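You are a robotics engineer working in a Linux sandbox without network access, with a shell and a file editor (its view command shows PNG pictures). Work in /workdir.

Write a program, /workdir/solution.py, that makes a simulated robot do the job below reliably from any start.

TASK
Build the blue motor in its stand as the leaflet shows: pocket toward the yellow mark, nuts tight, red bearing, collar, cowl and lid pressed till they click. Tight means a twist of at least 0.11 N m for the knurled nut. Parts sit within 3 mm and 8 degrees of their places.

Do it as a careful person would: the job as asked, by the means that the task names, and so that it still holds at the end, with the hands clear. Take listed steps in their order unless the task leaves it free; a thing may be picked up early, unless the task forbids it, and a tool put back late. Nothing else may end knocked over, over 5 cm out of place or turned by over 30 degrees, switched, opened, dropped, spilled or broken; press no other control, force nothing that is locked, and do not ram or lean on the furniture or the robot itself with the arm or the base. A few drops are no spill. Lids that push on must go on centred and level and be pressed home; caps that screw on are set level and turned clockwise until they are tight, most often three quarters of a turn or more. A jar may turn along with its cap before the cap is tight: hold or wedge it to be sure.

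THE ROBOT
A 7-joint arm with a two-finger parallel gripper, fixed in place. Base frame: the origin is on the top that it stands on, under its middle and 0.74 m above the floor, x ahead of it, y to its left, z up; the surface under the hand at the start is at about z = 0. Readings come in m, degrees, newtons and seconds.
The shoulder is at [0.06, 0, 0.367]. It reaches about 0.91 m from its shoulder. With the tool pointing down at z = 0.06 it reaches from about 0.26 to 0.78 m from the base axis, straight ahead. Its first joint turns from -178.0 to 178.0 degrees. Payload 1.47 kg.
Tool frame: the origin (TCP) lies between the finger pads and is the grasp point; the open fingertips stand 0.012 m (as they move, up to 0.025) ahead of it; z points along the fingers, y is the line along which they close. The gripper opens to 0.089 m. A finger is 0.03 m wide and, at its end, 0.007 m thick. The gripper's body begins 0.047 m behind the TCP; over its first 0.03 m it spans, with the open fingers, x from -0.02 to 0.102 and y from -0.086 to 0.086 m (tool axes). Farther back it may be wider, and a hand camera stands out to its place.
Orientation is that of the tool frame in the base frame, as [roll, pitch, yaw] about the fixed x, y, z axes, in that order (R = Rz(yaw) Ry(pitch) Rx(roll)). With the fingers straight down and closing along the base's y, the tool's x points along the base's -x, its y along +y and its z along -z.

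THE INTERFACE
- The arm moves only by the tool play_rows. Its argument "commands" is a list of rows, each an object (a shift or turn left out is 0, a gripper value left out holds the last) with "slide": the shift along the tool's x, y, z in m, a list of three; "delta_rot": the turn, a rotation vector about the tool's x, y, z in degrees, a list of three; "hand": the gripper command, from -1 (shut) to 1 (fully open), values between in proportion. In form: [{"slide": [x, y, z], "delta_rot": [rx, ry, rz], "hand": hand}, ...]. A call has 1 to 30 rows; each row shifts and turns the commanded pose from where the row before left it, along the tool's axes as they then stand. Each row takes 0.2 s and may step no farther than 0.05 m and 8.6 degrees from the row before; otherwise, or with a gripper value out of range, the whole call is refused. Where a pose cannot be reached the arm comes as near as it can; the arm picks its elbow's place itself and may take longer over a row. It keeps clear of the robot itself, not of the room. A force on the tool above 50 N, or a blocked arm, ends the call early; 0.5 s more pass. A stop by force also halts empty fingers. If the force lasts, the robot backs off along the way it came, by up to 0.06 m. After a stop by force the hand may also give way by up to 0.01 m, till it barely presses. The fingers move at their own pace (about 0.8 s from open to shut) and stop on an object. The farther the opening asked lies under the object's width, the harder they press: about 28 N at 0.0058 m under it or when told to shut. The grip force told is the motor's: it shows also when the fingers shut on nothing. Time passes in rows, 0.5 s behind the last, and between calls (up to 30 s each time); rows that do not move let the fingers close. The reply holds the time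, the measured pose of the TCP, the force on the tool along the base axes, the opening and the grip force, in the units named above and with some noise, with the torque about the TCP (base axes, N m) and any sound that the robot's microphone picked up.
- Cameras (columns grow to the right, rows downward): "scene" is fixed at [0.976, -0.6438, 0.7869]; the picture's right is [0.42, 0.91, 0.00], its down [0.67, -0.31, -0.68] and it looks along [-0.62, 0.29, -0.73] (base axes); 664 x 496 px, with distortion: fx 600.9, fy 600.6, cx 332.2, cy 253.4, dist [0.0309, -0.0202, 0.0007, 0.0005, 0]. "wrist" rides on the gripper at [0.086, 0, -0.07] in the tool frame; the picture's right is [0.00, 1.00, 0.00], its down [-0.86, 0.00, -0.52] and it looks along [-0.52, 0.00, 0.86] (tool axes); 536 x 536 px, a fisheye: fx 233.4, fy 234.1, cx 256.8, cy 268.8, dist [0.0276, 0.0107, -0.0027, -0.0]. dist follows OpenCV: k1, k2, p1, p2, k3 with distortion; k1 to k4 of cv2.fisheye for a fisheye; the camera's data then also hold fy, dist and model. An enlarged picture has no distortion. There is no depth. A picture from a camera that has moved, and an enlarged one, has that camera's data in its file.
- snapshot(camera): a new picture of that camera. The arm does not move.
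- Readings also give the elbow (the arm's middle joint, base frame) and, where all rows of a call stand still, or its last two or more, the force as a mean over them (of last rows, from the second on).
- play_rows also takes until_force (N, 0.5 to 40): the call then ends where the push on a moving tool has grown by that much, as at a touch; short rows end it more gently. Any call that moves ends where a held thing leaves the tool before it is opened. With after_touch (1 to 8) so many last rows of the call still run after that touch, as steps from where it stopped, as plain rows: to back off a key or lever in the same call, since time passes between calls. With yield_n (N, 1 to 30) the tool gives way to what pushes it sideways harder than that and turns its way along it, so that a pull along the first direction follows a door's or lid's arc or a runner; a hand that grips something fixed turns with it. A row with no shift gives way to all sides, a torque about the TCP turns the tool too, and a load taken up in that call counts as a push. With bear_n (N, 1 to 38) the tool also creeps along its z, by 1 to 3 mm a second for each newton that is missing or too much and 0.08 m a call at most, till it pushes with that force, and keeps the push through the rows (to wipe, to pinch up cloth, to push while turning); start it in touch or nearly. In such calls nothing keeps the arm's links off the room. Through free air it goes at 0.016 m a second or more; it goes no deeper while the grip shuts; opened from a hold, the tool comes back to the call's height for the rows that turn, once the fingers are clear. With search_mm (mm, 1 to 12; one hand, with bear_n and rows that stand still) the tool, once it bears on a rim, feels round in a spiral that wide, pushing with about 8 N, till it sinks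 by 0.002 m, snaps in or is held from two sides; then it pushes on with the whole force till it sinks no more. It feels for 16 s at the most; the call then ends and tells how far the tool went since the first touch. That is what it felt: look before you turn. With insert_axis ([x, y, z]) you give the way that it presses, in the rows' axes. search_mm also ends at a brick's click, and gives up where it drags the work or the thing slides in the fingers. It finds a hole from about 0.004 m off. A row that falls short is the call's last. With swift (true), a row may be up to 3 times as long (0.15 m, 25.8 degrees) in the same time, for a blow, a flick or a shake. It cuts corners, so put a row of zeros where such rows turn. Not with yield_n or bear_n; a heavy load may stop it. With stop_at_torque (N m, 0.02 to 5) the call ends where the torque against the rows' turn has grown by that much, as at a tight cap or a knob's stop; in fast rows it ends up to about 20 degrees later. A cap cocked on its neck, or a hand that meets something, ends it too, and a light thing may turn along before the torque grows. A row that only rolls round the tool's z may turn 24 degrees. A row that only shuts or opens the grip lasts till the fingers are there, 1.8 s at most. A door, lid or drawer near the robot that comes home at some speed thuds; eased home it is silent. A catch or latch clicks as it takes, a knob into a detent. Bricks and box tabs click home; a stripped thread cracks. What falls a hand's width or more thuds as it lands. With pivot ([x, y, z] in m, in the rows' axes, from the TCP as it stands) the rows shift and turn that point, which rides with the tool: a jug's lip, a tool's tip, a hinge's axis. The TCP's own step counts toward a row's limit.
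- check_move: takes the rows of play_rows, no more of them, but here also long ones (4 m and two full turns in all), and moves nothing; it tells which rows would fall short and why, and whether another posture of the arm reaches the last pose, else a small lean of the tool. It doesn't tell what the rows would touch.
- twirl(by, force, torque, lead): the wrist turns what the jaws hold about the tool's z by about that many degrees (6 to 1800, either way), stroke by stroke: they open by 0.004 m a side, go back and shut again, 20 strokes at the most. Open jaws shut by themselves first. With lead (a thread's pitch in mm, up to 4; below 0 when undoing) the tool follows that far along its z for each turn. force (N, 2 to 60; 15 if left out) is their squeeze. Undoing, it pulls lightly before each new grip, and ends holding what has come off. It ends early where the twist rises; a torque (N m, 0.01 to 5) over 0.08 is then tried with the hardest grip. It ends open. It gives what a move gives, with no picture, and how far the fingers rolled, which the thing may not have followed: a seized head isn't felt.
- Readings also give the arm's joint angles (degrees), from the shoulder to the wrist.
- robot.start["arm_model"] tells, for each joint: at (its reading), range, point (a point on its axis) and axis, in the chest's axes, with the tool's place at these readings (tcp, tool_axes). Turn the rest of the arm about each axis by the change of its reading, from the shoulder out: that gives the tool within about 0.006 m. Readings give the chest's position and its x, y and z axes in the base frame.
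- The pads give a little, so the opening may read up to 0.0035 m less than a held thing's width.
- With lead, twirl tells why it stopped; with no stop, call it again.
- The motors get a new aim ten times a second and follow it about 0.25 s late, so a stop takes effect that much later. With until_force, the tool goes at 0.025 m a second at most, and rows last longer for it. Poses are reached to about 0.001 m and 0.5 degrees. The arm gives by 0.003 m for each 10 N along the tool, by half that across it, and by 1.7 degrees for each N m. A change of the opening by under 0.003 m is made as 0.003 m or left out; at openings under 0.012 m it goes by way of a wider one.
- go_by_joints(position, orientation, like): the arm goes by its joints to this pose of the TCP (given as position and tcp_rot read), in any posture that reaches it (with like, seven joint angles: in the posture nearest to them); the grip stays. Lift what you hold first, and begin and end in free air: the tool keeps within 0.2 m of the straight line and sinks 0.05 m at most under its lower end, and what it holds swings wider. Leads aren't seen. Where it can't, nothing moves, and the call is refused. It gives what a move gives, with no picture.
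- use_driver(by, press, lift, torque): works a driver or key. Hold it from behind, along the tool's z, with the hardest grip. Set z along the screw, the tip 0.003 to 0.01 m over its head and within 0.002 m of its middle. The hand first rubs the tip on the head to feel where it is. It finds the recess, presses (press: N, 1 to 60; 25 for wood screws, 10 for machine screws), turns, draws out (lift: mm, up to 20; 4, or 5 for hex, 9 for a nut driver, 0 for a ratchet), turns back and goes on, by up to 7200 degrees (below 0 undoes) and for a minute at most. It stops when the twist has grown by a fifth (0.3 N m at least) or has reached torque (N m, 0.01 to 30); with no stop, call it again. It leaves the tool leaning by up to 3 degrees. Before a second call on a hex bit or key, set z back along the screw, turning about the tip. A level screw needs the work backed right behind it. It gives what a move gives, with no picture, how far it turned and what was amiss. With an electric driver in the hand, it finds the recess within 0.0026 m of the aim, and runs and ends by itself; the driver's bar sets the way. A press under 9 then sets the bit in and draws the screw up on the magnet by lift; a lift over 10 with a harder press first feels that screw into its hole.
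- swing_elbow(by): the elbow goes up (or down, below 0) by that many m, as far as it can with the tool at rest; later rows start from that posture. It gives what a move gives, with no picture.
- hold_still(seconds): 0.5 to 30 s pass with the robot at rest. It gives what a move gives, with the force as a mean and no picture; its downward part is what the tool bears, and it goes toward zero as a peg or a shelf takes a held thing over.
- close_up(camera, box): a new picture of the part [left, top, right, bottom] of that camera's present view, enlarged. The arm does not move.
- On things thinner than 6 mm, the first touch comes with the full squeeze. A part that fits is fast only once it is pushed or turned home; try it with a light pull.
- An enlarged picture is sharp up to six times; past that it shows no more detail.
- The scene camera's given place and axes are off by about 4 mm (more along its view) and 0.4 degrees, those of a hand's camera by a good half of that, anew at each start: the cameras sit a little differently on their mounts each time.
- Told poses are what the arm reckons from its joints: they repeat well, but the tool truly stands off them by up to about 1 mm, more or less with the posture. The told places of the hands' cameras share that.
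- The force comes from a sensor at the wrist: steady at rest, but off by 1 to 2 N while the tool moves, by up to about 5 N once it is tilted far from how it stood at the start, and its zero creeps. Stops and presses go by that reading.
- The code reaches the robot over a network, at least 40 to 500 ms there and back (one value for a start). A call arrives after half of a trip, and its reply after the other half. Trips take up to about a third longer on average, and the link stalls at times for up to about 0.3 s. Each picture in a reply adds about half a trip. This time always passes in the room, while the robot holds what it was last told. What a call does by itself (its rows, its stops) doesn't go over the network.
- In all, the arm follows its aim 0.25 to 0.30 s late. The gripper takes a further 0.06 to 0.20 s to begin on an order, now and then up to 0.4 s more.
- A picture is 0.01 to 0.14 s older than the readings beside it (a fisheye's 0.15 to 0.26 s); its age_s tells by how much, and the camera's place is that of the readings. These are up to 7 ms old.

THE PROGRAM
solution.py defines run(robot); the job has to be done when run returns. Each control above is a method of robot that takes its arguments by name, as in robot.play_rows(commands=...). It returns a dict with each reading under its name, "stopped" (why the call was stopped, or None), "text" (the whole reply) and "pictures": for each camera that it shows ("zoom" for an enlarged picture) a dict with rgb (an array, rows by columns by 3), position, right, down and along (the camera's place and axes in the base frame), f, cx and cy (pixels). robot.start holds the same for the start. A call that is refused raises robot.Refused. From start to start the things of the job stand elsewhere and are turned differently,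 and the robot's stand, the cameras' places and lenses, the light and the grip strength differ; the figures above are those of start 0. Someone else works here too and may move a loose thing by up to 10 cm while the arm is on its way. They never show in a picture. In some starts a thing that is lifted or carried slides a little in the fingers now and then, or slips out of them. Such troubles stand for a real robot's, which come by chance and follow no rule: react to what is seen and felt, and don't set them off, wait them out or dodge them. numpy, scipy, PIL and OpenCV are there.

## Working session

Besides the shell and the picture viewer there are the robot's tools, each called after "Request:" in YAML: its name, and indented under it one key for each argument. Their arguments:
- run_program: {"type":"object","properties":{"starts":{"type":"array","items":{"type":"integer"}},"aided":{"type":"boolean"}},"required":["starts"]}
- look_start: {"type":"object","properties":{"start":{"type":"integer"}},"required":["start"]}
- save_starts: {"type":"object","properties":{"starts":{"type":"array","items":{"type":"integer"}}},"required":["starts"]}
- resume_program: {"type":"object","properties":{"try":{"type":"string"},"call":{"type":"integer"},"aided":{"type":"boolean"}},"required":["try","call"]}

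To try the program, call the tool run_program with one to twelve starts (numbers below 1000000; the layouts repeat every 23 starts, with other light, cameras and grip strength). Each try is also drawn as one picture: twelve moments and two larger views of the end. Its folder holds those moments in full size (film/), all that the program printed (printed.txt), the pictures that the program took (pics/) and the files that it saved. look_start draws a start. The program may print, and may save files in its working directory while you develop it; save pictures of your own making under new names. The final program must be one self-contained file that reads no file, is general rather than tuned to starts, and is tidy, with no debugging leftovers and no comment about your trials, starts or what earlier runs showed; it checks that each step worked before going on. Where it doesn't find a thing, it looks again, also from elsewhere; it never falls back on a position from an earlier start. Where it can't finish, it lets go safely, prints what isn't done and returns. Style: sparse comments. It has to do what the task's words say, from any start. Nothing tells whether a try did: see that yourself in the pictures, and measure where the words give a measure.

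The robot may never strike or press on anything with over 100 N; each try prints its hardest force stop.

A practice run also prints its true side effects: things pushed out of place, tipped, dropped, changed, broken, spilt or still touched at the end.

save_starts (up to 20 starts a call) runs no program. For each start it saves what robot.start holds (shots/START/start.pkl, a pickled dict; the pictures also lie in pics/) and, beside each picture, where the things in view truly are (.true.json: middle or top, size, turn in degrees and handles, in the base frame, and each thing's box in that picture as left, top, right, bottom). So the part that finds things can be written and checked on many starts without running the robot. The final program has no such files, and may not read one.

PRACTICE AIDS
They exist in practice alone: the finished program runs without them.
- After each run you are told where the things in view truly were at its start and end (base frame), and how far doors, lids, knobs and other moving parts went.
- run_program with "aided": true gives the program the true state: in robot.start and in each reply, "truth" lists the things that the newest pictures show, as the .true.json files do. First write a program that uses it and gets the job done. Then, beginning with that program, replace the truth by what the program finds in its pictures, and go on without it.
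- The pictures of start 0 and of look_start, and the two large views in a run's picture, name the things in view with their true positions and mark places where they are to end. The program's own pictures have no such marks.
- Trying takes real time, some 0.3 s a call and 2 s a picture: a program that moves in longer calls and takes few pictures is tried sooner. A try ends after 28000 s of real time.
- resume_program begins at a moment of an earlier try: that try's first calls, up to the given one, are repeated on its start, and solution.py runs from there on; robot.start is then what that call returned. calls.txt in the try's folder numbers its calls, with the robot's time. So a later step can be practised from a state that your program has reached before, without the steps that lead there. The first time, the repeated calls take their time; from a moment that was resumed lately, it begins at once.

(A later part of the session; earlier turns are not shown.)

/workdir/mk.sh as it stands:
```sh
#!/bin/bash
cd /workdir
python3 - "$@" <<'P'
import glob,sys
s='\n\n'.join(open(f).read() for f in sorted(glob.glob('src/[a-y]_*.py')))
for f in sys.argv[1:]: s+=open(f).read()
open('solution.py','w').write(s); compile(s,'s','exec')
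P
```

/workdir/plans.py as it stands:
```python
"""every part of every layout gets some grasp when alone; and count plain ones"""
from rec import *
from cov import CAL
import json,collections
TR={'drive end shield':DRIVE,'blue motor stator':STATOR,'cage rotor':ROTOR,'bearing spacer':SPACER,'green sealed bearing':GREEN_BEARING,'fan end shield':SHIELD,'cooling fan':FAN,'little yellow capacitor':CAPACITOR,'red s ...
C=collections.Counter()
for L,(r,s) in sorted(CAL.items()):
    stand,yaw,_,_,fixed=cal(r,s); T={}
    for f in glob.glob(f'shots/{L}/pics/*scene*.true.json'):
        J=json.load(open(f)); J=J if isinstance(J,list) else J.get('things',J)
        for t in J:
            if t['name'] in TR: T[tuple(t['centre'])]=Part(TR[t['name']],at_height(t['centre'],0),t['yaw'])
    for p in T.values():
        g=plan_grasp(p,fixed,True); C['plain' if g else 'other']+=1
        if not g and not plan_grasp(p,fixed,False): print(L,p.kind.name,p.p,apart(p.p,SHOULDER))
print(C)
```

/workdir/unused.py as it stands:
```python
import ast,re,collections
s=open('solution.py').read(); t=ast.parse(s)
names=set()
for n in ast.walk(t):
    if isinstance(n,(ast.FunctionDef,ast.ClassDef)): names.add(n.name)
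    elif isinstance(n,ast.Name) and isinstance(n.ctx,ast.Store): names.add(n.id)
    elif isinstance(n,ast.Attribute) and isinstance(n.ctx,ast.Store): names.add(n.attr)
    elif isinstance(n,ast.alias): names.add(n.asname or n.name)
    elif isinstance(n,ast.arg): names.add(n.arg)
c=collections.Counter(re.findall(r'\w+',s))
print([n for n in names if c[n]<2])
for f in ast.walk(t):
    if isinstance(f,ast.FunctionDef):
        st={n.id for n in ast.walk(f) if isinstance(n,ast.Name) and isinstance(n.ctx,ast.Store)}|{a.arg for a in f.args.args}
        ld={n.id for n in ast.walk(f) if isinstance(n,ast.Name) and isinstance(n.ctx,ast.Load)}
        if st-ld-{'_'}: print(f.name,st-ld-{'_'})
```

```bash
cd /workdir && cat src/b_view.py src/c_edges.py src/g_grasp.py
```

```text
BENCH_GREEN = np.array([101.0, 122.0, 109.0])


def colour_gain(rgb):
    """Gain that gives the bench top, the greenest large thing in a picture, its reference colour."""
    px = cv2.blur(rgb, (5, 5)).reshape(-1, 3).astype(float)
    px = px[px.min(1) > 20]
    greenness = np.log(px) @ [-1, 2, -1]
    r, g, b = (px * BENCH_GREEN / np.median(px[np.abs(greenness - np.percentile(greenness, 92)) < 0.1], axis=0)).T
    return BENCH_GREEN / np.median(px[(g > 1.07 * r) & (g > b) & (g > 40) & (g < 1.9 * r) & (g < 1.6 * b)], axis=0)


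def balanced(rgb, gain):
    """The picture with its colour cast taken out; overexposed white stays white."""
    burnt = ramp(rgb.astype(np.float32), 215, 250)
    brightest = (rgb * gain).max(-1, keepdims=True)
    return np.minimum(rgb * (gain + burnt * (gain.max() - gain)), brightest).astype(np.float32)


def camera_axes(picture):
    return np.array([picture[k] for k in ("right", "down", "along")], float).T


class View:
    """A picture with its camera. error holds the shift and the turn from the camera's told pose to its true one."""

    def __init__(self, picture, gain, error=np.zeros((2, 3))):
        self.picture = picture
        self.rgb = balanced(picture["rgb"], gain)
        self.correct(error)

    def correct(self, error):
        self.origin = self.picture["position"] + error[0]
        self.axes = Rotation.from_rotvec(error[1]).as_matrix() @ camera_axes(self.picture)

    def project(self, points):
        return project(self.picture, (np.asarray(points) - self.origin) @ self.axes)

    def sample(self, uv):
        uv = np.clip(uv, -10, 1e4).astype(np.float32)
        return cv2.remap(self.rgb, uv[..., 0], uv[..., 1], cv2.INTER_LINEAR)

    def holds(self, uv, border=2):
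        h, w = self.rgb.shape[:2]
        u, v = uv[..., 0], uv[..., 1]
        return (u > border) & (u < w - 1 - border) & (v > border) & (v < h - 1 - border)

    def plan(self, grid, z):
        """The picture as seen from straight above, true for things at height z."""
        return self.sample(self.project(grid.points(z)))


def project(lens, q):
    x, y, z = np.moveaxis(q, -1, 0)
    if lens.get("model") == "fisheye":
        r = np.hypot(x, y) + 1e-12
        t = np.arctan2(r, z)
        t = t * np.polyval([*lens["dist"][::-1], 1], t * t)
        x, y = x / r * t, y / r * t
    else:
        x, y = x / np.maximum(z, 1e-3), y / np.maximum(z, 1e-3)
        if lens.get("model") == "radial":
            k1, k2, _, _, k3 = lens["dist"]
            grow = np.polyval([k3, k2, k1, 1], np.minimum(x * x + y * y, 1.0))
            x, y = x * grow, y * grow
    return np.stack([lens["f"] * x + lens["cx"], lens.get("fy", lens["f"]) * y + lens["cy"]], -1)


class Grid:
    """A level raster round a middle, turned by yaw."""

    def __init__(self, middle, half_x, half_y, cell, yaw=0.0):
        self.cell = cell
        x, y = np.meshgrid(*(np.arange(-round(h / cell), round(h / cell) + 1) * cell for h in (half_x, half_y)))
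        self.xy = np.stack([x, y], -1) @ turn("z", yaw)[:2, :2].T + np.asarray(middle)[:2]

    def points(self, z):
        return np.dstack([self.xy, np.full(self.xy.shape[:2], z)])

    def ring_mean(self, image, inner, outer):
        n = int(outer / self.cell + 1)
        r = np.hypot(*np.mgrid[-n:n + 1, -n:n + 1]) * self.cell
        kernel = np.clip((outer - r) / self.cell + 0.5, 0, 1)
        if inner > 0:
            kernel *= np.clip((r - inner) / self.cell + 0.5, 0, 1)
        return cv2.filter2D(image.astype(np.float32), -1, np.float32(kernel / kernel.sum()))

    def peaks(self, score, floor, spacing, count=8):
        score, found = score.copy(), []
        while len(found) < count and score.max() > floor:
            i = np.unravel_index(score.argmax(), score.shape)
            found.append((float(score[i]), self.xy[i].copy()))
            score[np.linalg.norm(self.xy - self.xy[i], axis=-1) < spacing] = -np.inf
        return found


def stitched(views, grid):
    """Views from one place as one picture that looks straight down; later ones cover earlier ones."""
    points = grid.points(0.0)
    rgb = np.zeros(points.shape, np.float32)
    for view in views:
        uv = view.project(points)
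        rgb = np.where(view.holds(uv)[..., None], view.sample(uv), rgb)
    origin = views[0].origin
    right, down = (points[0, 1] - points[0, 0]) / grid.cell, (points[1, 0] - points[0, 0]) / grid.cell
    cx, cy = (origin - points[0, 0]) @ np.array([right, down]).T / grid.cell
    picture = dict(rgb=rgb, position=origin, right=right, down=down, along=-UP, f=origin[2] / grid.cell, cx=cx, cy=cy)
    return View(picture, np.ones(3))
# How the colour inside an edge differs from that outside; ANY takes each kind of change.
ANY = (0.0, 0.0, 0.0)
LIGHT, DARK = (0.58, 0.58, 0.58), (-0.58, -0.58, -0.58)
RED, GREEN, BLUE = (0.82, -0.41, -0.41), (-0.82, 0.41, -0.41), (-0.71, 0.0, 0.71)
YELLOW, BRASS, WARM = (0.6, 0.45, -0.66), (0.75, 0.6, -0.2), (0.9, 0.3, -0.3)
NOT_GREEN = (1.6, -1.5, 0.0)


def less(tone):
    return tuple(-c for c in tone)


def circle(r, z, tone, x=0.0, y=0.0, count=60):
    """Edges are rows of place, outward direction and tone."""
    out = np.array([toward(a) for a in np.linspace(0, 360, count, endpoint=False)])
    return np.hstack([(r * out + [x, y, z]) * MM, out, np.tile(tone, (len(out), 1))])


def side(x, y0, y1, z, tone, turns=(0, 90, 180, 270)):
    y = np.linspace(y0, y1, int(abs(y1 - y0) / 2) + 2)
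    return np.array([[*turn("z", a) @ [x * MM, v * MM, z * MM], *toward(a), *tone] for a in turns for v in y])


def corners(offset):
    return [(offset, offset), (-offset, offset), (-offset, -offset), (offset, -offset)]


def placed(edges, p, axes):
    return np.hstack([edges[:, :3] @ axes.T + p, edges[:, 3:6] @ axes.T, edges[:, 6:]])


def contrast(change, tone):
    signed = (change * tone).sum(-1)
    return np.where(np.any(tone != 0, -1), signed, np.linalg.norm(change, axis=-1))


def edge_strength(view, edges, gap=0.5 * MM):
    inner, outer = (view.project(edges[..., :3] + s * gap * edges[..., 3:6]) for s in (-1, 1))
    change = contrast(view.sample(inner) - view.sample(outer), edges[..., 6:])
    return (np.tanh(change / 30) * view.holds(inner)).mean(-1)


def find_edges(view, edges, reach):
    """For each edge point: the picture's edge next to it, its normal per mm, and whether there is one."""
    p, out = edges[:, :3], edges[:, 3:6]
    uv = view.project(p)
    along = view.project(p + MM * np.cross(UP, out)) - uv
    along /= np.linalg.norm(along, axis=1, keepdims=True) + 1e-9
    normal = along[:, ::-1] * [1, -1]
    per_mm = ((view.project(p + MM * out) - uv) * normal).sum(1, keepdims=True)
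    normal *= np.sign(per_mm)
    per_mm = np.abs(per_mm) + 1e-9
    half = max(2.5, reach / MM * np.median(per_mm))
    s = np.arange(-int(2 * half) - 6, int(2 * half) + 7) / 2
    lines = uv[:, None] + s[:, None] * normal[:, None]
    profile = sum(view.sample(lines + k * along[:, None]) for k in (-2, 0, 2)) / 3
    profile = cv2.GaussianBlur(profile, (7, 1), 1.5)
    change = contrast(profile[:, :-4] - profile[:, 4:], edges[:, None, 6:])
    s = s[2:-2]
    crest = (change[:, 1:-1] >= change[:, :-2]) & (change[:, 1:-1] > change[:, 2:]) & (np.abs(s[1:-1]) <= half)
    merit = crest * np.sqrt(np.maximum(change[:, 1:-1], 0)) * np.exp(-0.5 * (s[1:-1] / half) ** 2)
    i, rows = merit.argmax(1) + 1, np.arange(len(p))
    a, b, c = change[rows, i - 1], change[rows, i], change[rows, i + 1]
    offset = s[i] + 0.25 * (a - c) / np.minimum(a - 2 * b + c, -1e-6)
    good = (merit.max(1) > 0) & (b > 5) & view.holds(uv, half + 3)
    return uv + offset[:, None] * normal, normal / per_mm, good


def fit_edges(scene, start, reaches=(1.5, 0.8, 0.5), prior=None):
    """Moves the numbers that scene() turns into (view, edges) pairs till the edges lie on the pictures'.

    Gives the numbers and the share of edge points that were found in place.
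    """
    x = np.array(start, float)
    for reach in reaches:
        found = [find_edges(view, edges, reach * MM) for view, edges in scene(x)]

        def misses(x):
            return np.concatenate([(((view.project(edges[:, :3]) - uv) * normal).sum(1))[good]
                                   for (view, edges), (uv, normal, good) in zip(scene(x), found)])

        if len(misses(x)) < 8:
            return x, 0.0
        held = (lambda x: (x - start) * prior) if prior is not None else (lambda x: [])
        x = least_squares(lambda x: np.r_[misses(x), held(x)], x, loss="cauchy", f_scale=0.2 * reach,
                          x_scale="jac", max_nfev=15).x
    return x, float((np.abs(misses(x)) < 0.35).sum() / sum(len(good) for _, _, good in found))
TRAVEL = 0.19
EASY_ROLL, MAX_ROLL = 125, 168
LEAFLET_SLOPE, LEAFLET_HALF = 1.54, 0.212


@cache
def hand_points(width, opening):
    """Points of the hand in the tool frame, with the room that the fingers sweep as they shut."""
    tip, inner, outer = tip_reach(width) / MM, width / 2 / MM, opening / 2 / MM
    boxes = [(-15.5, 15.5, inner, outer + 7, tip - 12, tip, 3.5),
             (-15.5, 15.5, inner, outer + 7, tip - 42, tip - 12, 7),
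             (-8, 8, outer, outer + 13, tip - 40, tip - 9, 6), (-15, 15, outer, outer + 19, tip - 55, tip - 38, 8),
             (-10, 10, outer, outer + 33, -45, -30, 8), (-10, 10, 0, min(outer + 54, 89), -85, -42, 10),
             (-24, 34, 0, 54, -70, -45, 8), (-39, 39, 0, 54, -140, -70, 18), (-60, -33, 0, 19, -122, -83, 10),
             (34, 76, 0, 25, -80, -57, 12), (74, 114, 0, 18, -104, -66, 10)]
    half = np.array([point for *box, step in boxes for point in product(
        *(np.linspace(a, b, int((b - a) / step) + 2) for a, b in zip(box[::2], box[1::2])))])
    return np.vstack([half, half * [1, -1, 1]]) * MM


def wrist(pose):
    """The end of the tool's axis and the sixth joint, which sits beside it on the shoulder's side."""
    z = pose.axes[:, 2]
    end = pose.p - WRIST * z
    out = toward(azimuth(pose.p)) if apart(end, SHOULDER) < 0.4 else end - SHOULDER
    out = out - (out @ z) * z
    return end, end - 0.076 * out / np.linalg.norm(out)


def stretch(pose):
    return np.linalg.norm(wrist(pose)[1] - SHOULDER)


def reachable(pose, nearest=0.14, farthest=0.637):
    joint = wrist(pose)[1]
    return abs(pose.roll) <= MAX_ROLL and stretch(pose) < farthest and apart(joint, SHOULDER) > nearest \
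        and (joint - SHOULDER) @ toward(azimuth(pose.p)) > 0.1 \
        and (pose.tilt < 35 or apart(pose.p, SHOULDER) > 0.4 or abs(pose.roll) > EASY_ROLL)


def solid_distance(solids, points):
    reach = np.hypot(solids[:, 3], solids[:, 4]) + solids[:, 5] + 0.08
    low, high = solids[:, :2] - reach[:, None], solids[:, :2] + reach[:, None]
    s = solids[((high > points[:, :2].min(0)) & (low < points[:, :2].max(0))).all(1)]
    dx, dy = points[:, None, 0] - s[:, 0], points[:, None, 1] - s[:, 1]
    cos, sin = np.cos(np.radians(s[:, 2])), np.sin(np.radians(s[:, 2]))
    x, y = np.abs(dx * cos + dy * sin) - s[:, 3], np.abs(dy * cos - dx * sin) - s[:, 4]
    aside = np.hypot(np.maximum(x, 0), np.maximum(y, 0)) - s[:, 5]
    return np.hypot(np.maximum(aside, 0), np.maximum(points[:, None, 2] - s[:, 6], 0)).min(1, initial=0.08)


@dataclass
class Room:
    """What stands on the bench: upright solids, the leaflet, which rises behind its foot, and the robot's base.

    The base overhangs the bench, but counts as solid down to headroom.
    """
    solids: np.ndarray
    leaflet: np.ndarray
    leaflet_yaw: float
    headroom: float = 0.0

    def plus(self, parts):
        return replace(self, solids=np.vstack([self.solids, *(part.solids for part in parts)]))

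    @property
    def under_base(self):
        return replace(self, headroom=BASE_HEADROOM)

    def from_leaflet(self, points):
        x, y, z = ((points - self.leaflet) @ turn("z", self.leaflet_yaw)).T
        return np.maximum((z - LEAFLET_SLOPE * y) / np.hypot(1, LEAFLET_SLOPE), np.abs(x) - LEAFLET_HALF - 0.005)

    def distance(self, points):
        base = np.linalg.norm(points - np.clip(points, BASE[0] + self.headroom * UP, BASE[1]), axis=1)
        return np.min([solid_distance(self.solids, points), self.from_leaflet(points), base], axis=0)

    def ground(self, p):
        """The place under p on the bench top or the stand's plate."""
        return at_height(p, PLATE if self.distance(at_height(p, MM)[None])[0] <= 0 else 0.0)

    def clearance(self, pose, width, opening, load=np.zeros((0, 3))):
        hand = np.vstack([hand_points(width, opening), load]) @ pose.axes.T + pose.p
        if hand[:, 2].min() < 0 or self.distance(hand[::13]).min() <= 0:
            return 0.0
        end, joint = wrist(pose)
        links = np.vstack([np.linspace(pose.p - 0.16 * pose.axes[:, 2], end, 5),
                           np.linspace(joint, 0.6 * joint + 0.4 * SHOULDER, 8)])
        links = links[links[:, 2] < 0.22]
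        return min(self.distance(hand).min(), self.distance(links).min() - 0.055 if len(links) else 1.0)


@dataclass
class Grasp:
    """The hand comes down at pose shifted by back, which is nothing unless it has to reach under the base."""
    pose: Pose
    width: float
    opening: float
    cost: float
    back: np.ndarray

    @property
    def depth(self):
        """How far the hand reaches below the TCP."""
        return -(hand_points(self.width, self.opening) @ self.pose.axes[2]).min()

    def clearance(self, room):
        way = [(room, 1), (room.under_base, 0.5), (room.under_base, 0)] if self.back.any() else [(room, 0)]
        return min(room.clearance(self.pose.shifted(t * self.back), self.width, self.opening) for room, t in way)

    def following(self, part, moved):
        """The pose of this grasp on a part once that has moved."""
        spin = moved.yaw - part.yaw
        return Pose(moved.p + turn("z", spin) @ (self.pose.p - part.p), self.pose.heading + spin, self.pose.tilt)


def grasp_pose(p, width, tips, heading, tilt, offset):
    """The pose that has the axis at p cross the pads offset from their middle, 4 mm behind their ends."""
    axes = Pose(p, heading, tilt).axes
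    tip = tip_reach(width)
    crossing = axes @ [offset, 0, tip - 4 * MM]
    lowest = min((axes @ [x, 0, tip])[2] for x in (-15.5 * MM, 15.5 * MM))
    return Pose(at_height(p - crossing, p[2] + tips - lowest), heading, tilt)


def lying_choices(part, plain):
    """The fingers shut across a fallen part. Plain is a slant from which the hand can give it a quarter turn."""
    kind, az = part.kind, azimuth(part.p)
    slants = [(0, 0, 60), (2, 0, 55), (3, 0, 45), (3, 180, -30)][:2 if kind.height < 0.017 else 4] if plain else \
        [(abs(tilt) / 10, spin, tilt) for spin in (0, 180) for tilt in (-30, -15, 0, 15, 30, 45, 60)]
    yaws, choices = (part.yaw if kind.period else az) + np.arange(0, 360, kind.period or 30), []
    for yaw, (cost, spin, tilt), gap in product(yaws, slants, (0.013, 0.007)):
        heading, slant = yaw + spin, np.radians(tilt)
        room = max(MM, kind.height / 2 - kind.tips - 4 * MM * np.cos(slant))
        offset = -np.sign(tilt) * np.clip(15.5 * MM - room / max(abs(np.sin(slant)), 0.1), 0, 11 * MM)
        cost += abs(wrap(heading - az)) / 60 + (gap < 0.01)
        choices.append((cost, kind.tips, heading, tilt, offset, kind.width + gap))
    return sorted(choices)


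def grasp_choices(part, plain):
    """Costs and figures of the ways to grip a part. A plain grasp is upright and centred, fit for assembly."""
    kind, az = part.kind, azimuth(part.p)
    if kind.upright and (plain or kind.upright is not NUT):
        return lying_choices(part, plain)
    if kind.period and (plain or kind.family not in (STATOR, NUT)):
        headings = [part.yaw + kind.across + k * kind.period for k in range(int(360 / kind.period))]
    else:
        headings = az + np.r_[-166, -160:161:10, 166]
    holds = [(0, kind.tips, heading, kind.width) for heading in headings]
    leans, low = [(0, 0.0)], kind.height < 0.02 and not plain
    if not plain:
        if kind is SHIELD:
            holds += [(abs(skew) / 4, kind.tips, heading + skew, kind.width + abs(skew) * 0.75 * MM)
                      for heading in headings for skew in (-20, -10, 10, 20)]
            leans += [(tilt, offset * MM) for tilt in (38, 45, 52) for offset in (12, 24)]
        elif low:
            levels = [(0, MM), (2, 4 * MM if kind.upright else kind.height - 5 * MM)]
            holds = [(cost + part.skew(heading) / 12, tips, heading, kind.width)
                     for cost, tips in levels for heading in headings]
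        if low and kind.width < 0.035:
            leans += [(0, offset * MM) for offset in (-12, -9, -5, 5, 9, 12)]
        leans += [(tilt, -np.sign(tilt) * min(abs(tilt) / 2, 11 if low else 5) * MM)
                  for tilt in (-30, -22, -15, -8, 10, 20, 30, 38, 45, 52, 60)]
    ways = [(*hold, *lean) for hold in holds for lean in leans if not (lean[0] and hold[1] > kind.tips)]
    if low and part.p[2] > 0:  # on the stand's plate: the pads' lower corners hang over its edge
        level = min(kind.height - 3 * MM, 6 * MM)
        ways += [(4, level + 27.5 * MM * np.sin(np.radians(tilt)), heading, kind.width, tilt, -12 * MM)
                 for heading in headings for tilt in (-7, -11, -15, -19)]
    return sorted((cost + abs(wrap(heading - az)) / 60 + abs(tilt) / 10 + abs(offset) / 0.004 + (gap < 0.01),
                   tips, heading, tilt, offset, min(span + gap, JAW_SPAN))
                  for cost, tips, heading, span, tilt, offset in ways for gap in (0.013, 0.007))


def plan_grasp(part, room, plain, suits=lambda heading: True, margin=1.5 * MM):
    """The cheapest grasp, or None. Tight room costs more, as do a folded or stretched arm and a repeated miss."""
    best, width = Grasp(None, 0, 0, np.inf, None), part.kind.width
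    by_base = apart(part.p, np.clip(part.p, *BASE)) < 0.05
    for cost, tips, heading, tilt, offset, opening in grasp_choices(part, plain):
        if cost > best.cost:
            break
        pose = grasp_pose(part.p, width, tips, heading, tilt, offset)
        if suits(heading) and reachable(pose, 0.14, 0.637 if plain else 0.645) and reachable(pose.shifted(0.16 * UP)) \
                and (abs(pose.roll) < EASY_ROLL or not plain):
            grasp = Grasp(pose, width, opening, cost, np.zeros(3))
            clearance = grasp.clearance(room)
            if clearance < margin and by_base and tilt and not plain:
                grasp.back = -np.sign(tilt) * (0.055 + part.kind.radius) * toward(heading)
                cost, clearance = cost + 6, grasp.clearance(room)
            cost += max(0.0, 8 * MM - clearance) / MM + 4 * ramp(apart(wrist(pose)[1], SHOULDER), 0.19, 0.14)
            cost += 8 * ramp(stretch(pose), 0.636, 0.645) + 10 * ramp(abs(pose.roll), 110, 170)
            cost += sum(price for miss, price in part.misses
                        if abs(wrap(miss.heading - heading)) < 15 and (price < np.inf or abs(miss.tilt - tilt) < 5))
            if clearance >= margin and cost < min(best.cost, 50):
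                best = replace(grasp, cost=cost)
    return best if best.pose else None
```

```bash
cd /workdir && ./mk.sh && awk 'length>120' solution.py | wc -l && python3 unused.py; python3 plans.py | tail -3; wc -l solution.py; grep -n "open(\|truth\|print(" solution.py; rm -rf src_076 && cp -r src src_076 && cp solution.py v/solution_076.py
```

```text
0
['run', '__post_init__']
Counter({'plain': 284, 'other': 84})
1896 solution.py
610:    def footprint(self):
1894:        print(f"Stopped: {trouble}. Not done:", ", ".join(kind.name for kind in KINDS if kind not in job.done))
```

Request:
run_program:
  starts: [1048,1049,1050,1051,1052,1053,1054,1055,1056,1057,1058,1059]

```text
start 1048: the program ran to its end; ended at 2380 s after 956 calls; force stops 0; side effects: none; picture: runs/076_start1048/film.png
truly, at the start (base frame, m): drive end shield middle [0.158, -0.322, 0.04], turned -92.0 degrees; blue motor stator middle [0.171, -0.185, 0.025], turned 12.0 degrees; cage rotor middle [0.717, -0.206, 0.064], turned -93.0 degrees; bearing spacer middle [0.281, -0.142, 0.004], turned -53.0 degrees; green sealed bearing middle [0.531, -0.305, 0.004], turned 123.0 degrees; fan end shield middle [0.452, -0.027, 0.009], turned 0.0 degrees; cooling fan middle [0.341, -0.189, 0.006], turned 143.0 degrees; little yellow capacitor middle [0.3, -0.294, 0.022], turned -87.0 degrees; red sealed bearing middle [0.219, -0.038, 0.004], turned -41.0 degrees; knurled nut middle [0.358, -0.123, 0.007], turned 128.0 degrees; knurled nut middle [0.329, -0.068, 0.007], turned 167.0 degrees; knurled nut middle [0.526, -0.216, 0.007], turned 145.0 degrees; knurled nut middle [0.739, -0.357, 0.007], turned -109.0 degrees; fan collar middle [0.49, -0.254, 0.004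], turned 120.0 degrees; blue fan cowl middle [0.747, -0.29, 0.018], turned -164.0 degrees; pocket lid middle [0.314, -0.024, 0.009], turned 6.0 degrees
truly, at the end (base frame, m): drive end shield middle [0.45, -0.175, 0.08], turned -90.0 degrees; blue motor stator middle [0.45, -0.191, 0.074], turned -2.0 degrees; fan end shield middle [0.451, -0.175, 0.105], turned -1.0 degrees; cooling fan middle [0.45, -0.175, 0.121], turned -173.0 degrees; knurled nut middle [0.477, -0.149, 0.114], turned 161.0 degrees; knurled nut middle [0.424, -0.148, 0.114], turned 151.0 degrees; knurled nut middle [0.424, -0.201, 0.114], turned 86.0 degrees; knurled nut middle [0.477, -0.202, 0.114], turned -111.0 degrees; blue fan cowl middle [0.451, -0.175, 0.125], turned -142.0 degrees; pocket lid middle [0.449, -0.224, 0.092], turned -78.0 degrees; rotor rest middle [0.61, -0.115, 0.024], turned 0.0 degrees; leaflet middle [0.53, 0.136, 0.133], turned 0.0 degrees

start 1049: the program ran to its end; ended at 2287 s after 983 calls; force stops 0; side effects: none; picture: runs/076_start1049/film.png
truly, at the start (base frame, m): drive end shield middle [0.328, -0.132, 0.04], turned -48.0 degrees; blue motor stator middle [0.11, -0.18, 0.025], turned 146.0 degrees; cage rotor middle [0.658, 0.011, 0.064], turned -19.0 degrees; bearing spacer middle [0.419, -0.244, 0.004], turned -42.0 degrees; green sealed bearing middle [0.227, -0.157, 0.004], turned 144.0 degrees; fan end shield middle [0.684, -0.296, 0.009], turned -176.0 degrees; cooling fan middle [0.678, -0.168, 0.006], turned 10.0 degrees; little yellow capacitor middle [0.192, -0.015, 0.022], turned 172.0 degrees; red sealed bearing middle [0.524, -0.03, 0.004], turned -108.0 degrees; knurled nut middle [0.288,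 -0.006, 0.007], turned 64.0 degrees; knurled nut middle [0.208, -0.243, 0.007], turned -171.0 degrees; knurled nut middle [0.379, -0.226, 0.007], turned -152.0 degrees; knurled nut middle [0.445, -0.285, 0.007], turned -94.0 degrees; fan collar middle [0.429, -0.321, 0.004], turned -103.0 degrees; blue fan cowl middle [0.825, -0.265, 0.018], turned 110.0 degrees; pocket lid middle [0.544, -0.23, 0.009], turned -128.0 degrees
truly, at the end (base frame, m): drive end shield middle [0.451, -0.125, 0.08], turned -90.0 degrees; blue motor stator middle [0.451, -0.142, 0.074], turned 0.0 degrees; fan end shield middle [0.451, -0.125, 0.105], turned 179.0 degrees; cooling fan middle [0.451, -0.125, 0.121], turned 23.0 degrees; knurled nut middle [0.424, -0.099, 0.114], turned 37.0 degrees; knurled nut middle [0.477, -0.152, 0.114], turned -135.0 degrees; knurled nut middle [0.477, -0.099, 0.114], turned -170.0 degrees; knurled nut middle [0.424, -0.152, 0.114], turned -70.0 degrees; blue fan cowl middle [0.451, -0.125, 0.125], turned 128.0 degrees; pocket lid middle [0.451, -0.174, 0.092], turned 168.0 degrees; rotor rest middle [0.61, -0.065, 0.024], turned 0.0 degrees; leaflet middle [0.413, 0.178, 0.133], turned -5.0 degrees

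start 1050: the program ran to its end; ended at 1993 s after 867 calls; force stops 0; side effects: none; picture: runs/076_start1050/film.png
truly, at the start (base frame, m): drive end shield middle [0.172, -0.39, 0.04], turned -82.0 degrees; blue motor stator middle [0.273, -0.306, 0.025], turned -93.0 degrees; cage rotor middle [0.49, -0.154, 0.064], turned -152.0 degrees; bearing spacer middle [0.52, -0.302, 0.004], turned 56.0 degrees; green sealed bearing middle [0.442, -0.342, 0.004], turned -39.0 degrees; fan end shield middle [0.726, -0.219, 0.009], turned -171.0 degrees; cooling fan middle [0.359, -0.205, 0.006], turned 179.0 degrees; little yellow capacitor middle [0.299, -0.143, 0.022], turned 123.0 degrees; red sealed bearing middle [0.545, -0.352, 0.004], turned -46.0 degrees; knurled nut middle [0.08, -0.328, 0.007], turned 51.0 degrees; knurled nut middle [0.492, -0.427, 0.007], turned -87.0 degrees; knurled nut middle [0.617, -0.269, 0.007], turned -141.0 degrees; knurled nut middle [0.199, -0.215, 0.007], turned 40.0 degrees; fan collar middle [0.714, -0.322, 0.004], turned -100.0 degrees; blue fan cowl middle [0.803, -0.318, 0.018], turned 137.0 degrees; pocket lid middle [0.532, -0.053, 0.009], turned -145.0 degrees
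truly, at the end (base frame, m): drive end shield middle [0.451, -0.225, 0.08], turned -90.0 degrees; blue motor stator middle [0.451, -0.242, 0.074], turned 0.0 degrees; fan end shield middle [0.451, -0.225, 0.105], turned 179.0 degrees; cooling fan middle [0.451, -0.225, 0.121], turned -148.0 degrees; knurled nut middle [0.477, -0.252, 0.114], turned 109.0 degrees; knurled nut middle [0.424, -0.252, 0.114], turned -57.0 degrees; knurled nut middle [0.477, -0.199, 0.114], turned -164.0 degrees; knurled nut middle [0.424, -0.199, 0.114], turned 70.0 degrees; blue fan cowl middle [0.451, -0.225, 0.125], turned 160.0 degrees; pocket lid middle [0.451, -0.274, 0.092], turned 131.0 degrees; rotor rest middle [0.61, -0.165, 0.024], turned 0.0 degrees; leaflet middle [0.476, 0.106, 0.133], turned -6.0 degrees

start 1051: the program ran to its end; ended at 1774 s after 853 calls; force stops 0; side effects: none; picture: runs/076_start1051/film.png
truly, at the start (base frame, m): drive end shield middle [0.272, -0.028, 0.04], turned -84.0 degrees; blue motor stator middle [0.118, -0.222, 0.025], turned -173.0 degrees; cage rotor middle [0.592, 0.019, 0.064], turned -143.0 degrees; bearing spacer middle [0.376, -0.14, 0.004], turned -94.0 degrees; green sealed bearing middle [0.509, 0.035, 0.004], turned 16.0 degrees; fan end shield middle [0.584, -0.224, 0.009], turned -65.0 degrees; cooling fan middle [0.385, -0.014, 0.006], turned 167.0 degrees; little yellow capacitor middle [0.527, -0.063, 0.022], turned 73.0 degrees; red sealed bearing middle [0.322, -0.177, 0.004], turned 131.0 degrees; knurled nut middle [0.299, -0.228, 0.007], turned -62.0 degrees; knurled nut middle [0.324, -0.284, 0.007], turned -35.0 degrees; knurled nut middle [0.479, -0.252, 0.007], turned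 -70.0 degrees; knurled nut middle [0.658, -0.179, 0.007], turned 84.0 degrees; fan collar middle [0.375, -0.196, 0.004], turned 49.0 degrees; blue fan cowl middle [0.7, -0.253, 0.018], turned -134.0 degrees; pocket lid middle [0.202, -0.189, 0.009], turned 86.0 degrees
truly, at the end (base frame, m): drive end shield middle [0.45, -0.125, 0.08], turned -90.0 degrees; blue motor stator middle [0.45, -0.141, 0.074], turned 0.0 degrees; fan end shield middle [0.451, -0.124, 0.105], turned 0.0 degrees; cooling fan middle [0.45, -0.125, 0.121], turned 118.0 degrees; knurled nut middle [0.424, -0.151, 0.114], turned -35.0 degrees; knurled nut middle [0.424, -0.098, 0.114], turned -12.0 degrees; knurled nut middle [0.477, -0.099, 0.114], turned -83.0 degrees; knurled nut middle [0.477, -0.152, 0.114], turned 78.0 degrees; blue fan cowl middle [0.451, -0.124, 0.125], turned -112.0 degrees; pocket lid middle [0.451, -0.174, 0.093], turned 49.0 degrees; rotor rest middle [0.61, -0.065, 0.024], turned 0.0 degrees; leaflet middle [0.525, 0.197, 0.133], turned -9.0 degrees

start 1052: the program ran to its end; ended at 1574 s after 626 calls; force stops 0; side effects: none; picture: runs/076_start1052/film.png
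truly, at the start (base frame, m): drive end shield middle [0.29, 0.065, 0.04], turned -32.0 degrees; blue motor stator middle [0.29, 0.204, 0.025], turned 124.0 degrees; cage rotor middle [0.45, 0.343, 0.064], turned -3.0 degrees; bearing spacer middle [0.196, 0.428, 0.004], turned -107.0 degrees; green sealed bearing middle [0.291, 0.468, 0.004], turned 88.0 degrees; fan end shield middle [0.505, 0.58, 0.009], turned 7.0 degrees; cooling fan middle [0.686, 0.522, 0.006], turned -75.0 degrees; little yellow capacitor middle [0.117, 0.245, 0.022], turned 126.0 degrees; red sealed bearing middle [0.197, 0.253, 0.004], turned -92.0 degrees; knurled nut middle [0.27, 0.418, 0.007], turned 73.0 degrees; knurled nut middle [0.456, 0.258, 0.007], turned 27.0 degrees; knurled nut middle [0.487, 0.411, 0.007], turned -6.0 degrees; knurled nut middle [0.472, 0.498, 0.007], turned -171.0 degrees; fan collar middle [0.337, 0.152, 0.004], turned -54.0 degrees; blue fan cowl middle [0.605, 0.482, 0.018], turned -23.0 degrees; pocket lid middle [0.116, 0.4, 0.009], turned 78.0 degrees
truly, at the end (base frame, m): drive end shield middle [0.301, 0.335, 0.08], turned 44.0 degrees; blue motor stator middle [0.312, 0.324, 0.074], turned 43.0 degrees; cage rotor middle [0.301, 0.336, 0.074], turned 0.0 degrees; fan end shield middle [0.301, 0.336, 0.105], turned -47.0 degrees; cooling fan middle [0.686, 0.522, 0.006], turned -75.0 degrees; little yellow capacitor middle [0.117, 0.245, 0.022], turned 126.0 degrees; knurled nut middle [0.301, 0.373, 0.114], turned 7.0 degrees; knurled nut middle [0.3, 0.298, 0.114], turned -52.0 degrees; knurled nut middle [0.487, 0.411, 0.007], turned -6.0 degrees; knurled nut middle [0.472, 0.498, 0.007], turned -171.0 degrees; fan collar middle [0.337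, 0.152, 0.004], turned -54.0 degrees; blue fan cowl middle [0.605, 0.482, 0.018], turned -23.0 degrees; pocket lid middle [0.116, 0.4, 0.009], turned 78.0 degrees; rotor rest middle [0.371, 0.491, 0.024], turned 45.0 degrees; leaflet middle [-0.006, 0.509, 0.133], turned 43.0 degrees
Stopped: a nut is not tight. Not done: knurled nut, fan, collar, cowl, capacitor, lid

start 1053: the program ran to its end; ended at 2010 s after 870 calls; force stops 0; side effects: none; picture: runs/076_start1053/film.png
truly, at the start (base frame, m): drive end shield middle [0.108, 0.374, 0.04], turned 129.0 degrees; blue motor stator middle [0.23, 0.276, 0.025], turned -126.0 degrees; cage rotor middle [0.273, 0.48, 0.064], turned 137.0 degrees; bearing spacer middle [0.223, 0.514, 0.004], turned -27.0 degrees; green sealed bearing middle [0.044, 0.422, 0.004], turned 61.0 degrees; fan end shield middle [0.341, 0.726, 0.009], turned -9.0 degrees; cooling fan middle [0.567, 0.469, 0.006], turned -163.0 degrees; little yellow capacitor middle [0.222, 0.186, 0.022], turned 38.0 degrees; red sealed bearing middle [0.034, 0.246, 0.004], turned 15.0 degrees; knurled nut middle [0.123, 0.453, 0.007], turned -51.0 degrees; knurled nut middle [0.258, 0.658, 0.007], turned -53.0 degrees; knurled nut middle [0.339, 0.501, 0.007], turned -160.0 degrees; knurled nut middle [0.382, 0.439, 0.007], turned 157.0 degrees; fan collar middle [0.429, 0.603, 0.004], turned 15.0 degrees; blue fan cowl middle [0.461, 0.484, 0.018], turned 145.0 degrees; pocket lid middle [0.334, 0.362, 0.009], turned 82.0 degrees
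truly, at the end (base frame, m): drive end shield middle [0.23, 0.407, 0.08], turned 135.0 degrees; blue motor stator middle [0.242, 0.396, 0.074], turned 45.0 degrees; fan end shield middle [0.23, 0.408, 0.105], turned -45.0 degrees; cooling fan middle [0.23, 0.408, 0.121], turned -160.0 degrees; knurled nut middle [0.23, 0.445, 0.114], turned -136.0 degrees; knurled nut middle [0.267, 0.407, 0.114], turned -104.0 degrees; knurled nut middle [0.23, 0.37, 0.114], turned 105.0 degrees; knurled nut middle [0.192, 0.407, 0.114], turned 115.0 degrees; fan collar middle [0.23, 0.408, 0.131], turned 1.0 degrees; blue fan cowl middle [0.23, 0.408, 0.125], turned 140.0 degrees; pocket lid middle [0.264, 0.373, 0.092], turned -136.0 degrees; rotor rest middle [0.301, 0.562, 0.024], turned 45.0 degrees

start 1054: the program ran to its end; ended at 2199 s after 962 calls; force stops 0; side effects: none; picture: runs/076_start1054/film.png
truly, at the start (base frame, m): drive end shield middle [0.484, 0.125, 0.04], turned 118.0 degrees; blue motor stator middle [0.369, 0.22, 0.025], turned -130.0 degrees; cage rotor middle [0.643, 0.571, 0.064], turned 169.0 degrees; bearing spacer middle [0.409, 0.349, 0.004], turned -150.0 degrees; green sealed bearing middle [0.62, 0.404, 0.004], turned -30.0 degrees; fan end shield middle [0.609, 0.239, 0.009], turned -117.0 degrees; cooling fan middle [0.464, 0.518, 0.006], turned -23.0 degrees; little yellow capacitor middle [0.395, 0.452, 0.022], turned 100.0 degrees; red sealed bearing middle [0.377, 0.401, 0.004], turned -106.0 degrees; knurled nut middle [0.44, 0.253, 0.007], turned 146.0 degrees; knurled nut middle [0.731, 0.277, 0.007], turned -77.0 degrees; knurled nut middle [0.385, 0.298, 0.007], turned 36.0 degrees; knurled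 nut middle [0.685, 0.26, 0.007], turned 69.0 degrees; fan collar middle [0.672, 0.392, 0.004], turned 60.0 degrees; blue fan cowl middle [0.712, 0.522, 0.018], turned -19.0 degrees; pocket lid middle [0.368, 0.083, 0.009], turned -45.0 degrees
truly, at the end (base frame, m): drive end shield middle [0.513, 0.337, 0.08], turned 135.0 degrees; blue motor stator middle [0.525, 0.325, 0.074], turned 45.0 degrees; fan end shield middle [0.513, 0.337, 0.105], turned -45.0 degrees; cooling fan middle [0.513, 0.337, 0.121], turned -31.0 degrees; knurled nut middle [0.513, 0.299, 0.114], turned 119.0 degrees; knurled nut middle [0.55, 0.337, 0.114], turned -87.0 degrees; knurled nut middle [0.513, 0.374, 0.114], turned -6.0 degrees; knurled nut middle [0.475, 0.337, 0.114], turned 60.0 degrees; blue fan cowl middle [0.513, 0.337, 0.125], turned -13.0 degrees; pocket lid middle [0.548, 0.302, 0.092], turned -105.0 degrees; rotor rest middle [0.583, 0.491, 0.024], turned 45.0 degrees; leaflet middle [0.222, 0.484, 0.133], turned 46.0 degrees

start 1055: the program ran to its end; ended at 2364 s after 1021 calls; force stops 0; side effects: none; picture: runs/076_start1055/film.png
truly, at the start (base frame, m): drive end shield middle [0.503, -0.128, 0.04], turned 0.0 degrees; blue motor stator middle [0.203, -0.038, 0.025], turned -1.0 degrees; cage rotor middle [0.832, -0.088, 0.064], turned 157.0 degrees; bearing spacer middle [0.574, -0.161, 0.004], turned 64.0 degrees; green sealed bearing middle [0.852, -0.196, 0.004], turned -65.0 degrees; fan end shield middle [0.727, -0.152, 0.009], turned -14.0 degrees; cooling fan middle [0.837, 0.026, 0.006], turned 2.0 degrees; little yellow capacitor middle [0.354, 0.166, 0.022], turned -44.0 degrees; red sealed bearing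 middle [0.459, 0.174, 0.004], turned 139.0 degrees; knurled nut middle [0.389, 0.023, 0.007], turned 113.0 degrees; knurled nut middle [0.587, -0.219, 0.007], turned -50.0 degrees; knurled nut middle [0.311, 0.022, 0.007], turned -156.0 degrees; knurled nut middle [0.76, -0.031, 0.007], turned -134.0 degrees; fan collar middle [0.395, -0.204, 0.004], turned -15.0 degrees; blue fan cowl middle [0.674, -0.064, 0.018], turned 174.0 degrees; pocket lid middle [0.407, -0.134, 0.009], turned -21.0 degrees
truly, at the end (base frame, m): drive end shield middle [0.5, -0.024, 0.08], turned 0.0 degrees; blue motor stator middle [0.5, -0.041, 0.074], turned 2.0 degrees; fan end shield middle [0.5, -0.024, 0.105], turned 0.0 degrees; cooling fan middle [0.5, -0.024, 0.121], turned 4.0 degrees; knurled nut middle [0.526, 0.002, 0.114], turned 41.0 degrees; knurled nut middle [0.473, 0.002, 0.114], turned -61.0 degrees; knurled nut middle [0.473, -0.051, 0.114], turned -165.0 degrees; knurled nut middle [0.526, -0.051, 0.114], turned -155.0 degrees; blue fan cowl middle [0.5, -0.024, 0.125], turned 180.0 degrees; pocket lid middle [0.501, -0.073, 0.092], turned -91.0 degrees; rotor rest middle [0.66, 0.035, 0.024], turned 0.0 degrees; leaflet middle [0.446, 0.316, 0.133], turned -1.0 degrees

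start 1056: the program ran to its end; ended at 2098 s after 963 calls; force stops 0; side effects: none; picture: runs/076_start1056/film.png
truly, at the start (base frame, m): drive end shield middle [0.178, -0.358, 0.04], turned 34.0 degrees; blue motor stator middle [0.29, -0.278, 0.025], turned -35.0 degrees; cage rotor middle [0.46, -0.305, 0.064], turned -29.0 degrees; bearing spacer middle [0.422, -0.395, 0.004], turned -177.0 degrees; green sealed bearing middle [0.258, -0.519, 0.004], turned -6.0 degrees; fan end shield middle [0.398, -0.534, 0.009], turned 65.0 degrees; cooling fan middle [0.586, -0.519, 0.006], turned 23.0 degrees; little yellow capacitor middle [0.256, -0.175, 0.022], turned 50.0 degrees; red sealed bearing middle [0.169, -0.228, 0.004], turned -88.0 degrees; knurled nut middle [0.337, -0.495, 0.007], turned -29.0 degrees; knurled nut middle [0.221, -0.248, 0.007], turned -169.0 degrees; knurled nut middle [0.226, -0.433, 0.007], turned 80.0 degrees; knurled nut middle [0.048, -0.327, 0.007], turned 79.0 degrees; fan collar middle [0.511, -0.363, 0.004], turned 111.0 degrees; blue fan cowl middle [0.541, -0.604, 0.018], turned -40.0 degrees; pocket lid middle [0.358, -0.185, 0.009], turned 104.0 degrees
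truly, at the end (base frame, m): drive end shield middle [0.337, -0.371, 0.08], turned 45.0 degrees; blue motor stator middle [0.325, -0.383, 0.074], turned -45.0 degrees; fan end shield middle [0.337, -0.371, 0.105], turned 44.0 degrees; cooling fan middle [0.337, -0.371, 0.121], turned 12.0 degrees; knurled nut middle [0.374, -0.371, 0.114], turned -71.0 degrees; knurled nut middle [0.337, -0.334, 0.114], turned 170.0 degrees; knurled nut middle [0.299, -0.371, 0.114], turned 126.0 degrees; knurled nut middle [0.337, -0.409, 0.114], turned 99.0 degrees; blue fan cowl middle [0.337, -0.371, 0.125], turned -30.0 degrees; pocket lid middle [0.302, -0.406, 0.092], turned 1.0 degrees; rotor rest middle [0.492, -0.442, 0.024], turned -45.0 degrees; leaflet middle [0.601, -0.169, 0.133], turned -50.0 degrees

start 1057: the program ran to its end; ended at 2134 s after 1001 calls; force stops 0; side effects: none; picture: runs/076_start1057/film.png
truly, at the start (base frame, m): drive end shield middle [0.338, 0.093, 0.04], turned 102.0 degrees; blue motor stator middle [0.161, 0.292, 0.025], turned -119.0 degrees; cage rotor middle [0.593, 0.484, 0.064], turned -50.0 degrees; bearing spacer middle [0.381, 0.449, 0.004], turned -28.0 degrees; green sealed bearing middle [0.31, 0.426, 0.004], turned 146.0 degrees; fan end shield middle [0.522, 0.35, 0.009], turned 42.0 degrees; cooling fan middle [0.56, 0.562, 0.006], turned 137.0 degrees; little yellow capacitor middle [0.259, 0.322, 0.022], turned -133.0 degrees; red sealed bearing middle [0.191, 0.105, 0.004], turned -72.0 degrees; knurled nut middle [0.59, 0.38, 0.007], turned -32.0 degrees; knurled nut middle [0.3, 0.234, 0.007], turned -19.0 degrees; knurled nut middle [0.53, 0.462, 0.007], turned -130.0 degrees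; knurled nut middle [0.419, 0.394, 0.007], turned 3.0 degrees; fan collar middle [0.482, 0.574, 0.004], turned 139.0 degrees; blue fan cowl middle [0.708, 0.458, 0.018], turned -161.0 degrees; pocket lid middle [0.202, 0.194, 0.009], turned -89.0 degrees
truly, at the end (base frame, m): drive end shield middle [0.372, 0.336, 0.08], turned 135.0 degrees; blue motor stator middle [0.384, 0.324, 0.074], turned 44.0 degrees; fan end shield middle [0.372, 0.336, 0.105], turned 45.0 degrees; cooling fan middle [0.372, 0.336, 0.121], turned 135.0 degrees; knurled nut middle [0.41, 0.336, 0.114], turned -50.0 degrees; knurled nut middle [0.372, 0.373, 0.114], turned -34.0 degrees; knurled nut middle [0.335, 0.336, 0.114], turned -167.0 degrees; knurled nut middle [0.372, 0.298, 0.114], turned -19.0 degrees; blue fan cowl middle [0.372, 0.336, 0.125], turned -152.0 degrees; pocket lid middle [0.406, 0.301, 0.092], turned -158.0 degrees; rotor rest middle [0.442, 0.491, 0.024], turned 45.0 degrees; leaflet middle [0.186, 0.583, 0.133], turned 46.0 degrees

start 1058: the program ran to its end; ended at 2063 s after 937 calls; force stops 0; side effects: none; picture: runs/076_start1058/film.png
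truly, at the start (base frame, m): drive end shield middle [0.232, -0.139, 0.04], turned 130.0 degrees; blue motor stator middle [0.117, -0.186, 0.025], turned -27.0 degrees; cage rotor middle [0.388, -0.349, 0.064], turned -56.0 degrees; bearing spacer middle [0.622, -0.367, 0.004], turned -162.0 degrees; green sealed bearing middle [0.708, -0.28, 0.004], turned 99.0 degrees; fan end shield middle [0.7, -0.354, 0.009], turned -89.0 degrees; cooling fan middle [0.468, -0.056, 0.006], turned -32.0 degrees; little yellow capacitor middle [0.503, -0.25, 0.022], turned 134.0 degrees; red sealed bearing middle [0.46, -0.371, 0.004], turned -106.0 degrees; knurled nut middle [0.487, -0.313, 0.007], turned -172.0 degrees; knurled nut middle [0.277, -0.411, 0.007], turned 16.0 degrees; knurled nut middle [0.532, -0.424, 0.007], turned -74.0 degrees; knurled nut middle [0.141, -0.415, 0.007], turned -118.0 degrees; fan collar middle [0.323, -0.165, 0.004], turned 43.0 degrees; blue fan cowl middle [0.571, -0.299, 0.018], turned -66.0 degrees; pocket lid middle [0.285, -0.31, 0.009], turned 15.0 degrees
truly, at the end (base frame, m): drive end shield middle [0.4, -0.225, 0.08], turned 90.0 degrees; blue motor stator middle [0.4, -0.241, 0.074], turned 0.0 degrees; fan end shield middle [0.401, -0.225, 0.105], turned -90.0 degrees; cooling fan middle [0.4, -0.225, 0.121], turned -24.0 degrees; knurled nut middle [0.427, -0.199, 0.114], turned 171.0 degrees; knurled nut middle [0.374, -0.252, 0.114], turned 56.0 degrees; knurled nut middle [0.374, -0.199, 0.114], turned -62.0 degrees; knurled nut middle [0.427, -0.252, 0.114], turned -62.0 degrees; blue fan cowl middle [0.401, -0.225, 0.125], turned -36.0 degrees; pocket lid middle [0.4, -0.274, 0.092], turned -21.0 degrees; rotor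 rest middle [0.56, -0.165, 0.024], turned 0.0 degrees; leaflet middle [0.363, 0.099, 0.133], turned -3.0 degrees

start 1059: the program ran to its end; ended at 2390 s after 956 calls; force stops 0; side effects: none; picture: runs/076_start1059/film.png
truly, at the start (base frame, m): drive end shield middle [0.248, 0.329, 0.04], turned -115.0 degrees; blue motor stator middle [0.382, -0.002, 0.025], turned -70.0 degrees; cage rotor middle [0.535, 0.299, 0.064], turned -135.0 degrees; bearing spacer middle [0.415, 0.51, 0.004], turned 18.0 degrees; green sealed bearing middle [0.586, 0.249, 0.004], turned 111.0 degrees; fan end shield middle [0.674, 0.287, 0.009], turned 154.0 degrees; cooling fan middle [0.639, 0.411, 0.006], turned 28.0 degrees; little yellow capacitor middle [0.299, 0.231, 0.022], turned -153.0 degrees; red sealed bearing middle [0.474, 0.079, 0.004], turned 107.0 degrees; knurled nut middle [0.399, 0.182, 0.007], turned -144.0 degrees; knurled nut middle [0.419, 0.132, 0.007], turned 115.0 degrees; knurled nut middle [0.553, 0.148, 0.007], turned 109.0 degrees; knurled nut middle [0.596, 0.374, 0.007], turned -155.0 degrees; fan collar middle [0.489, 0.197, 0.004], turned 4.0 degrees; blue fan cowl middle [0.749, 0.368, 0.018], turned 97.0 degrees; pocket lid middle [0.421, 0.394, 0.009], turned 56.0 degrees
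truly, at the end (base frame, m): drive end shield middle [0.442, 0.266, 0.08], turned -135.0 degrees; blue motor stator middle [0.454, 0.254, 0.074], turned 45.0 degrees; fan end shield middle [0.442, 0.267, 0.105], turned 134.0 degrees; cooling fan middle [0.442, 0.266, 0.121], turned 29.0 degrees; knurled nut middle [0.442, 0.303, 0.114], turned -149.0 degrees; knurled nut middle [0.442, 0.228, 0.114], turned 119.0 degrees; knurled nut middle [0.405, 0.266, 0.114], turned 106.0 degrees; knurled nut middle [0.48, 0.266, 0.114], turned -176.0 degrees; blue fan cowl middle [0.442, 0.267, 0.125], turned 114.0 degrees; pocket lid middle [0.477, 0.231, 0.093], turned -177.0 degrees; rotor rest middle [0.513, 0.421, 0.024], turned 45.0 degrees; leaflet middle [0.191, 0.492, 0.133], turned 45.0 degrees
```

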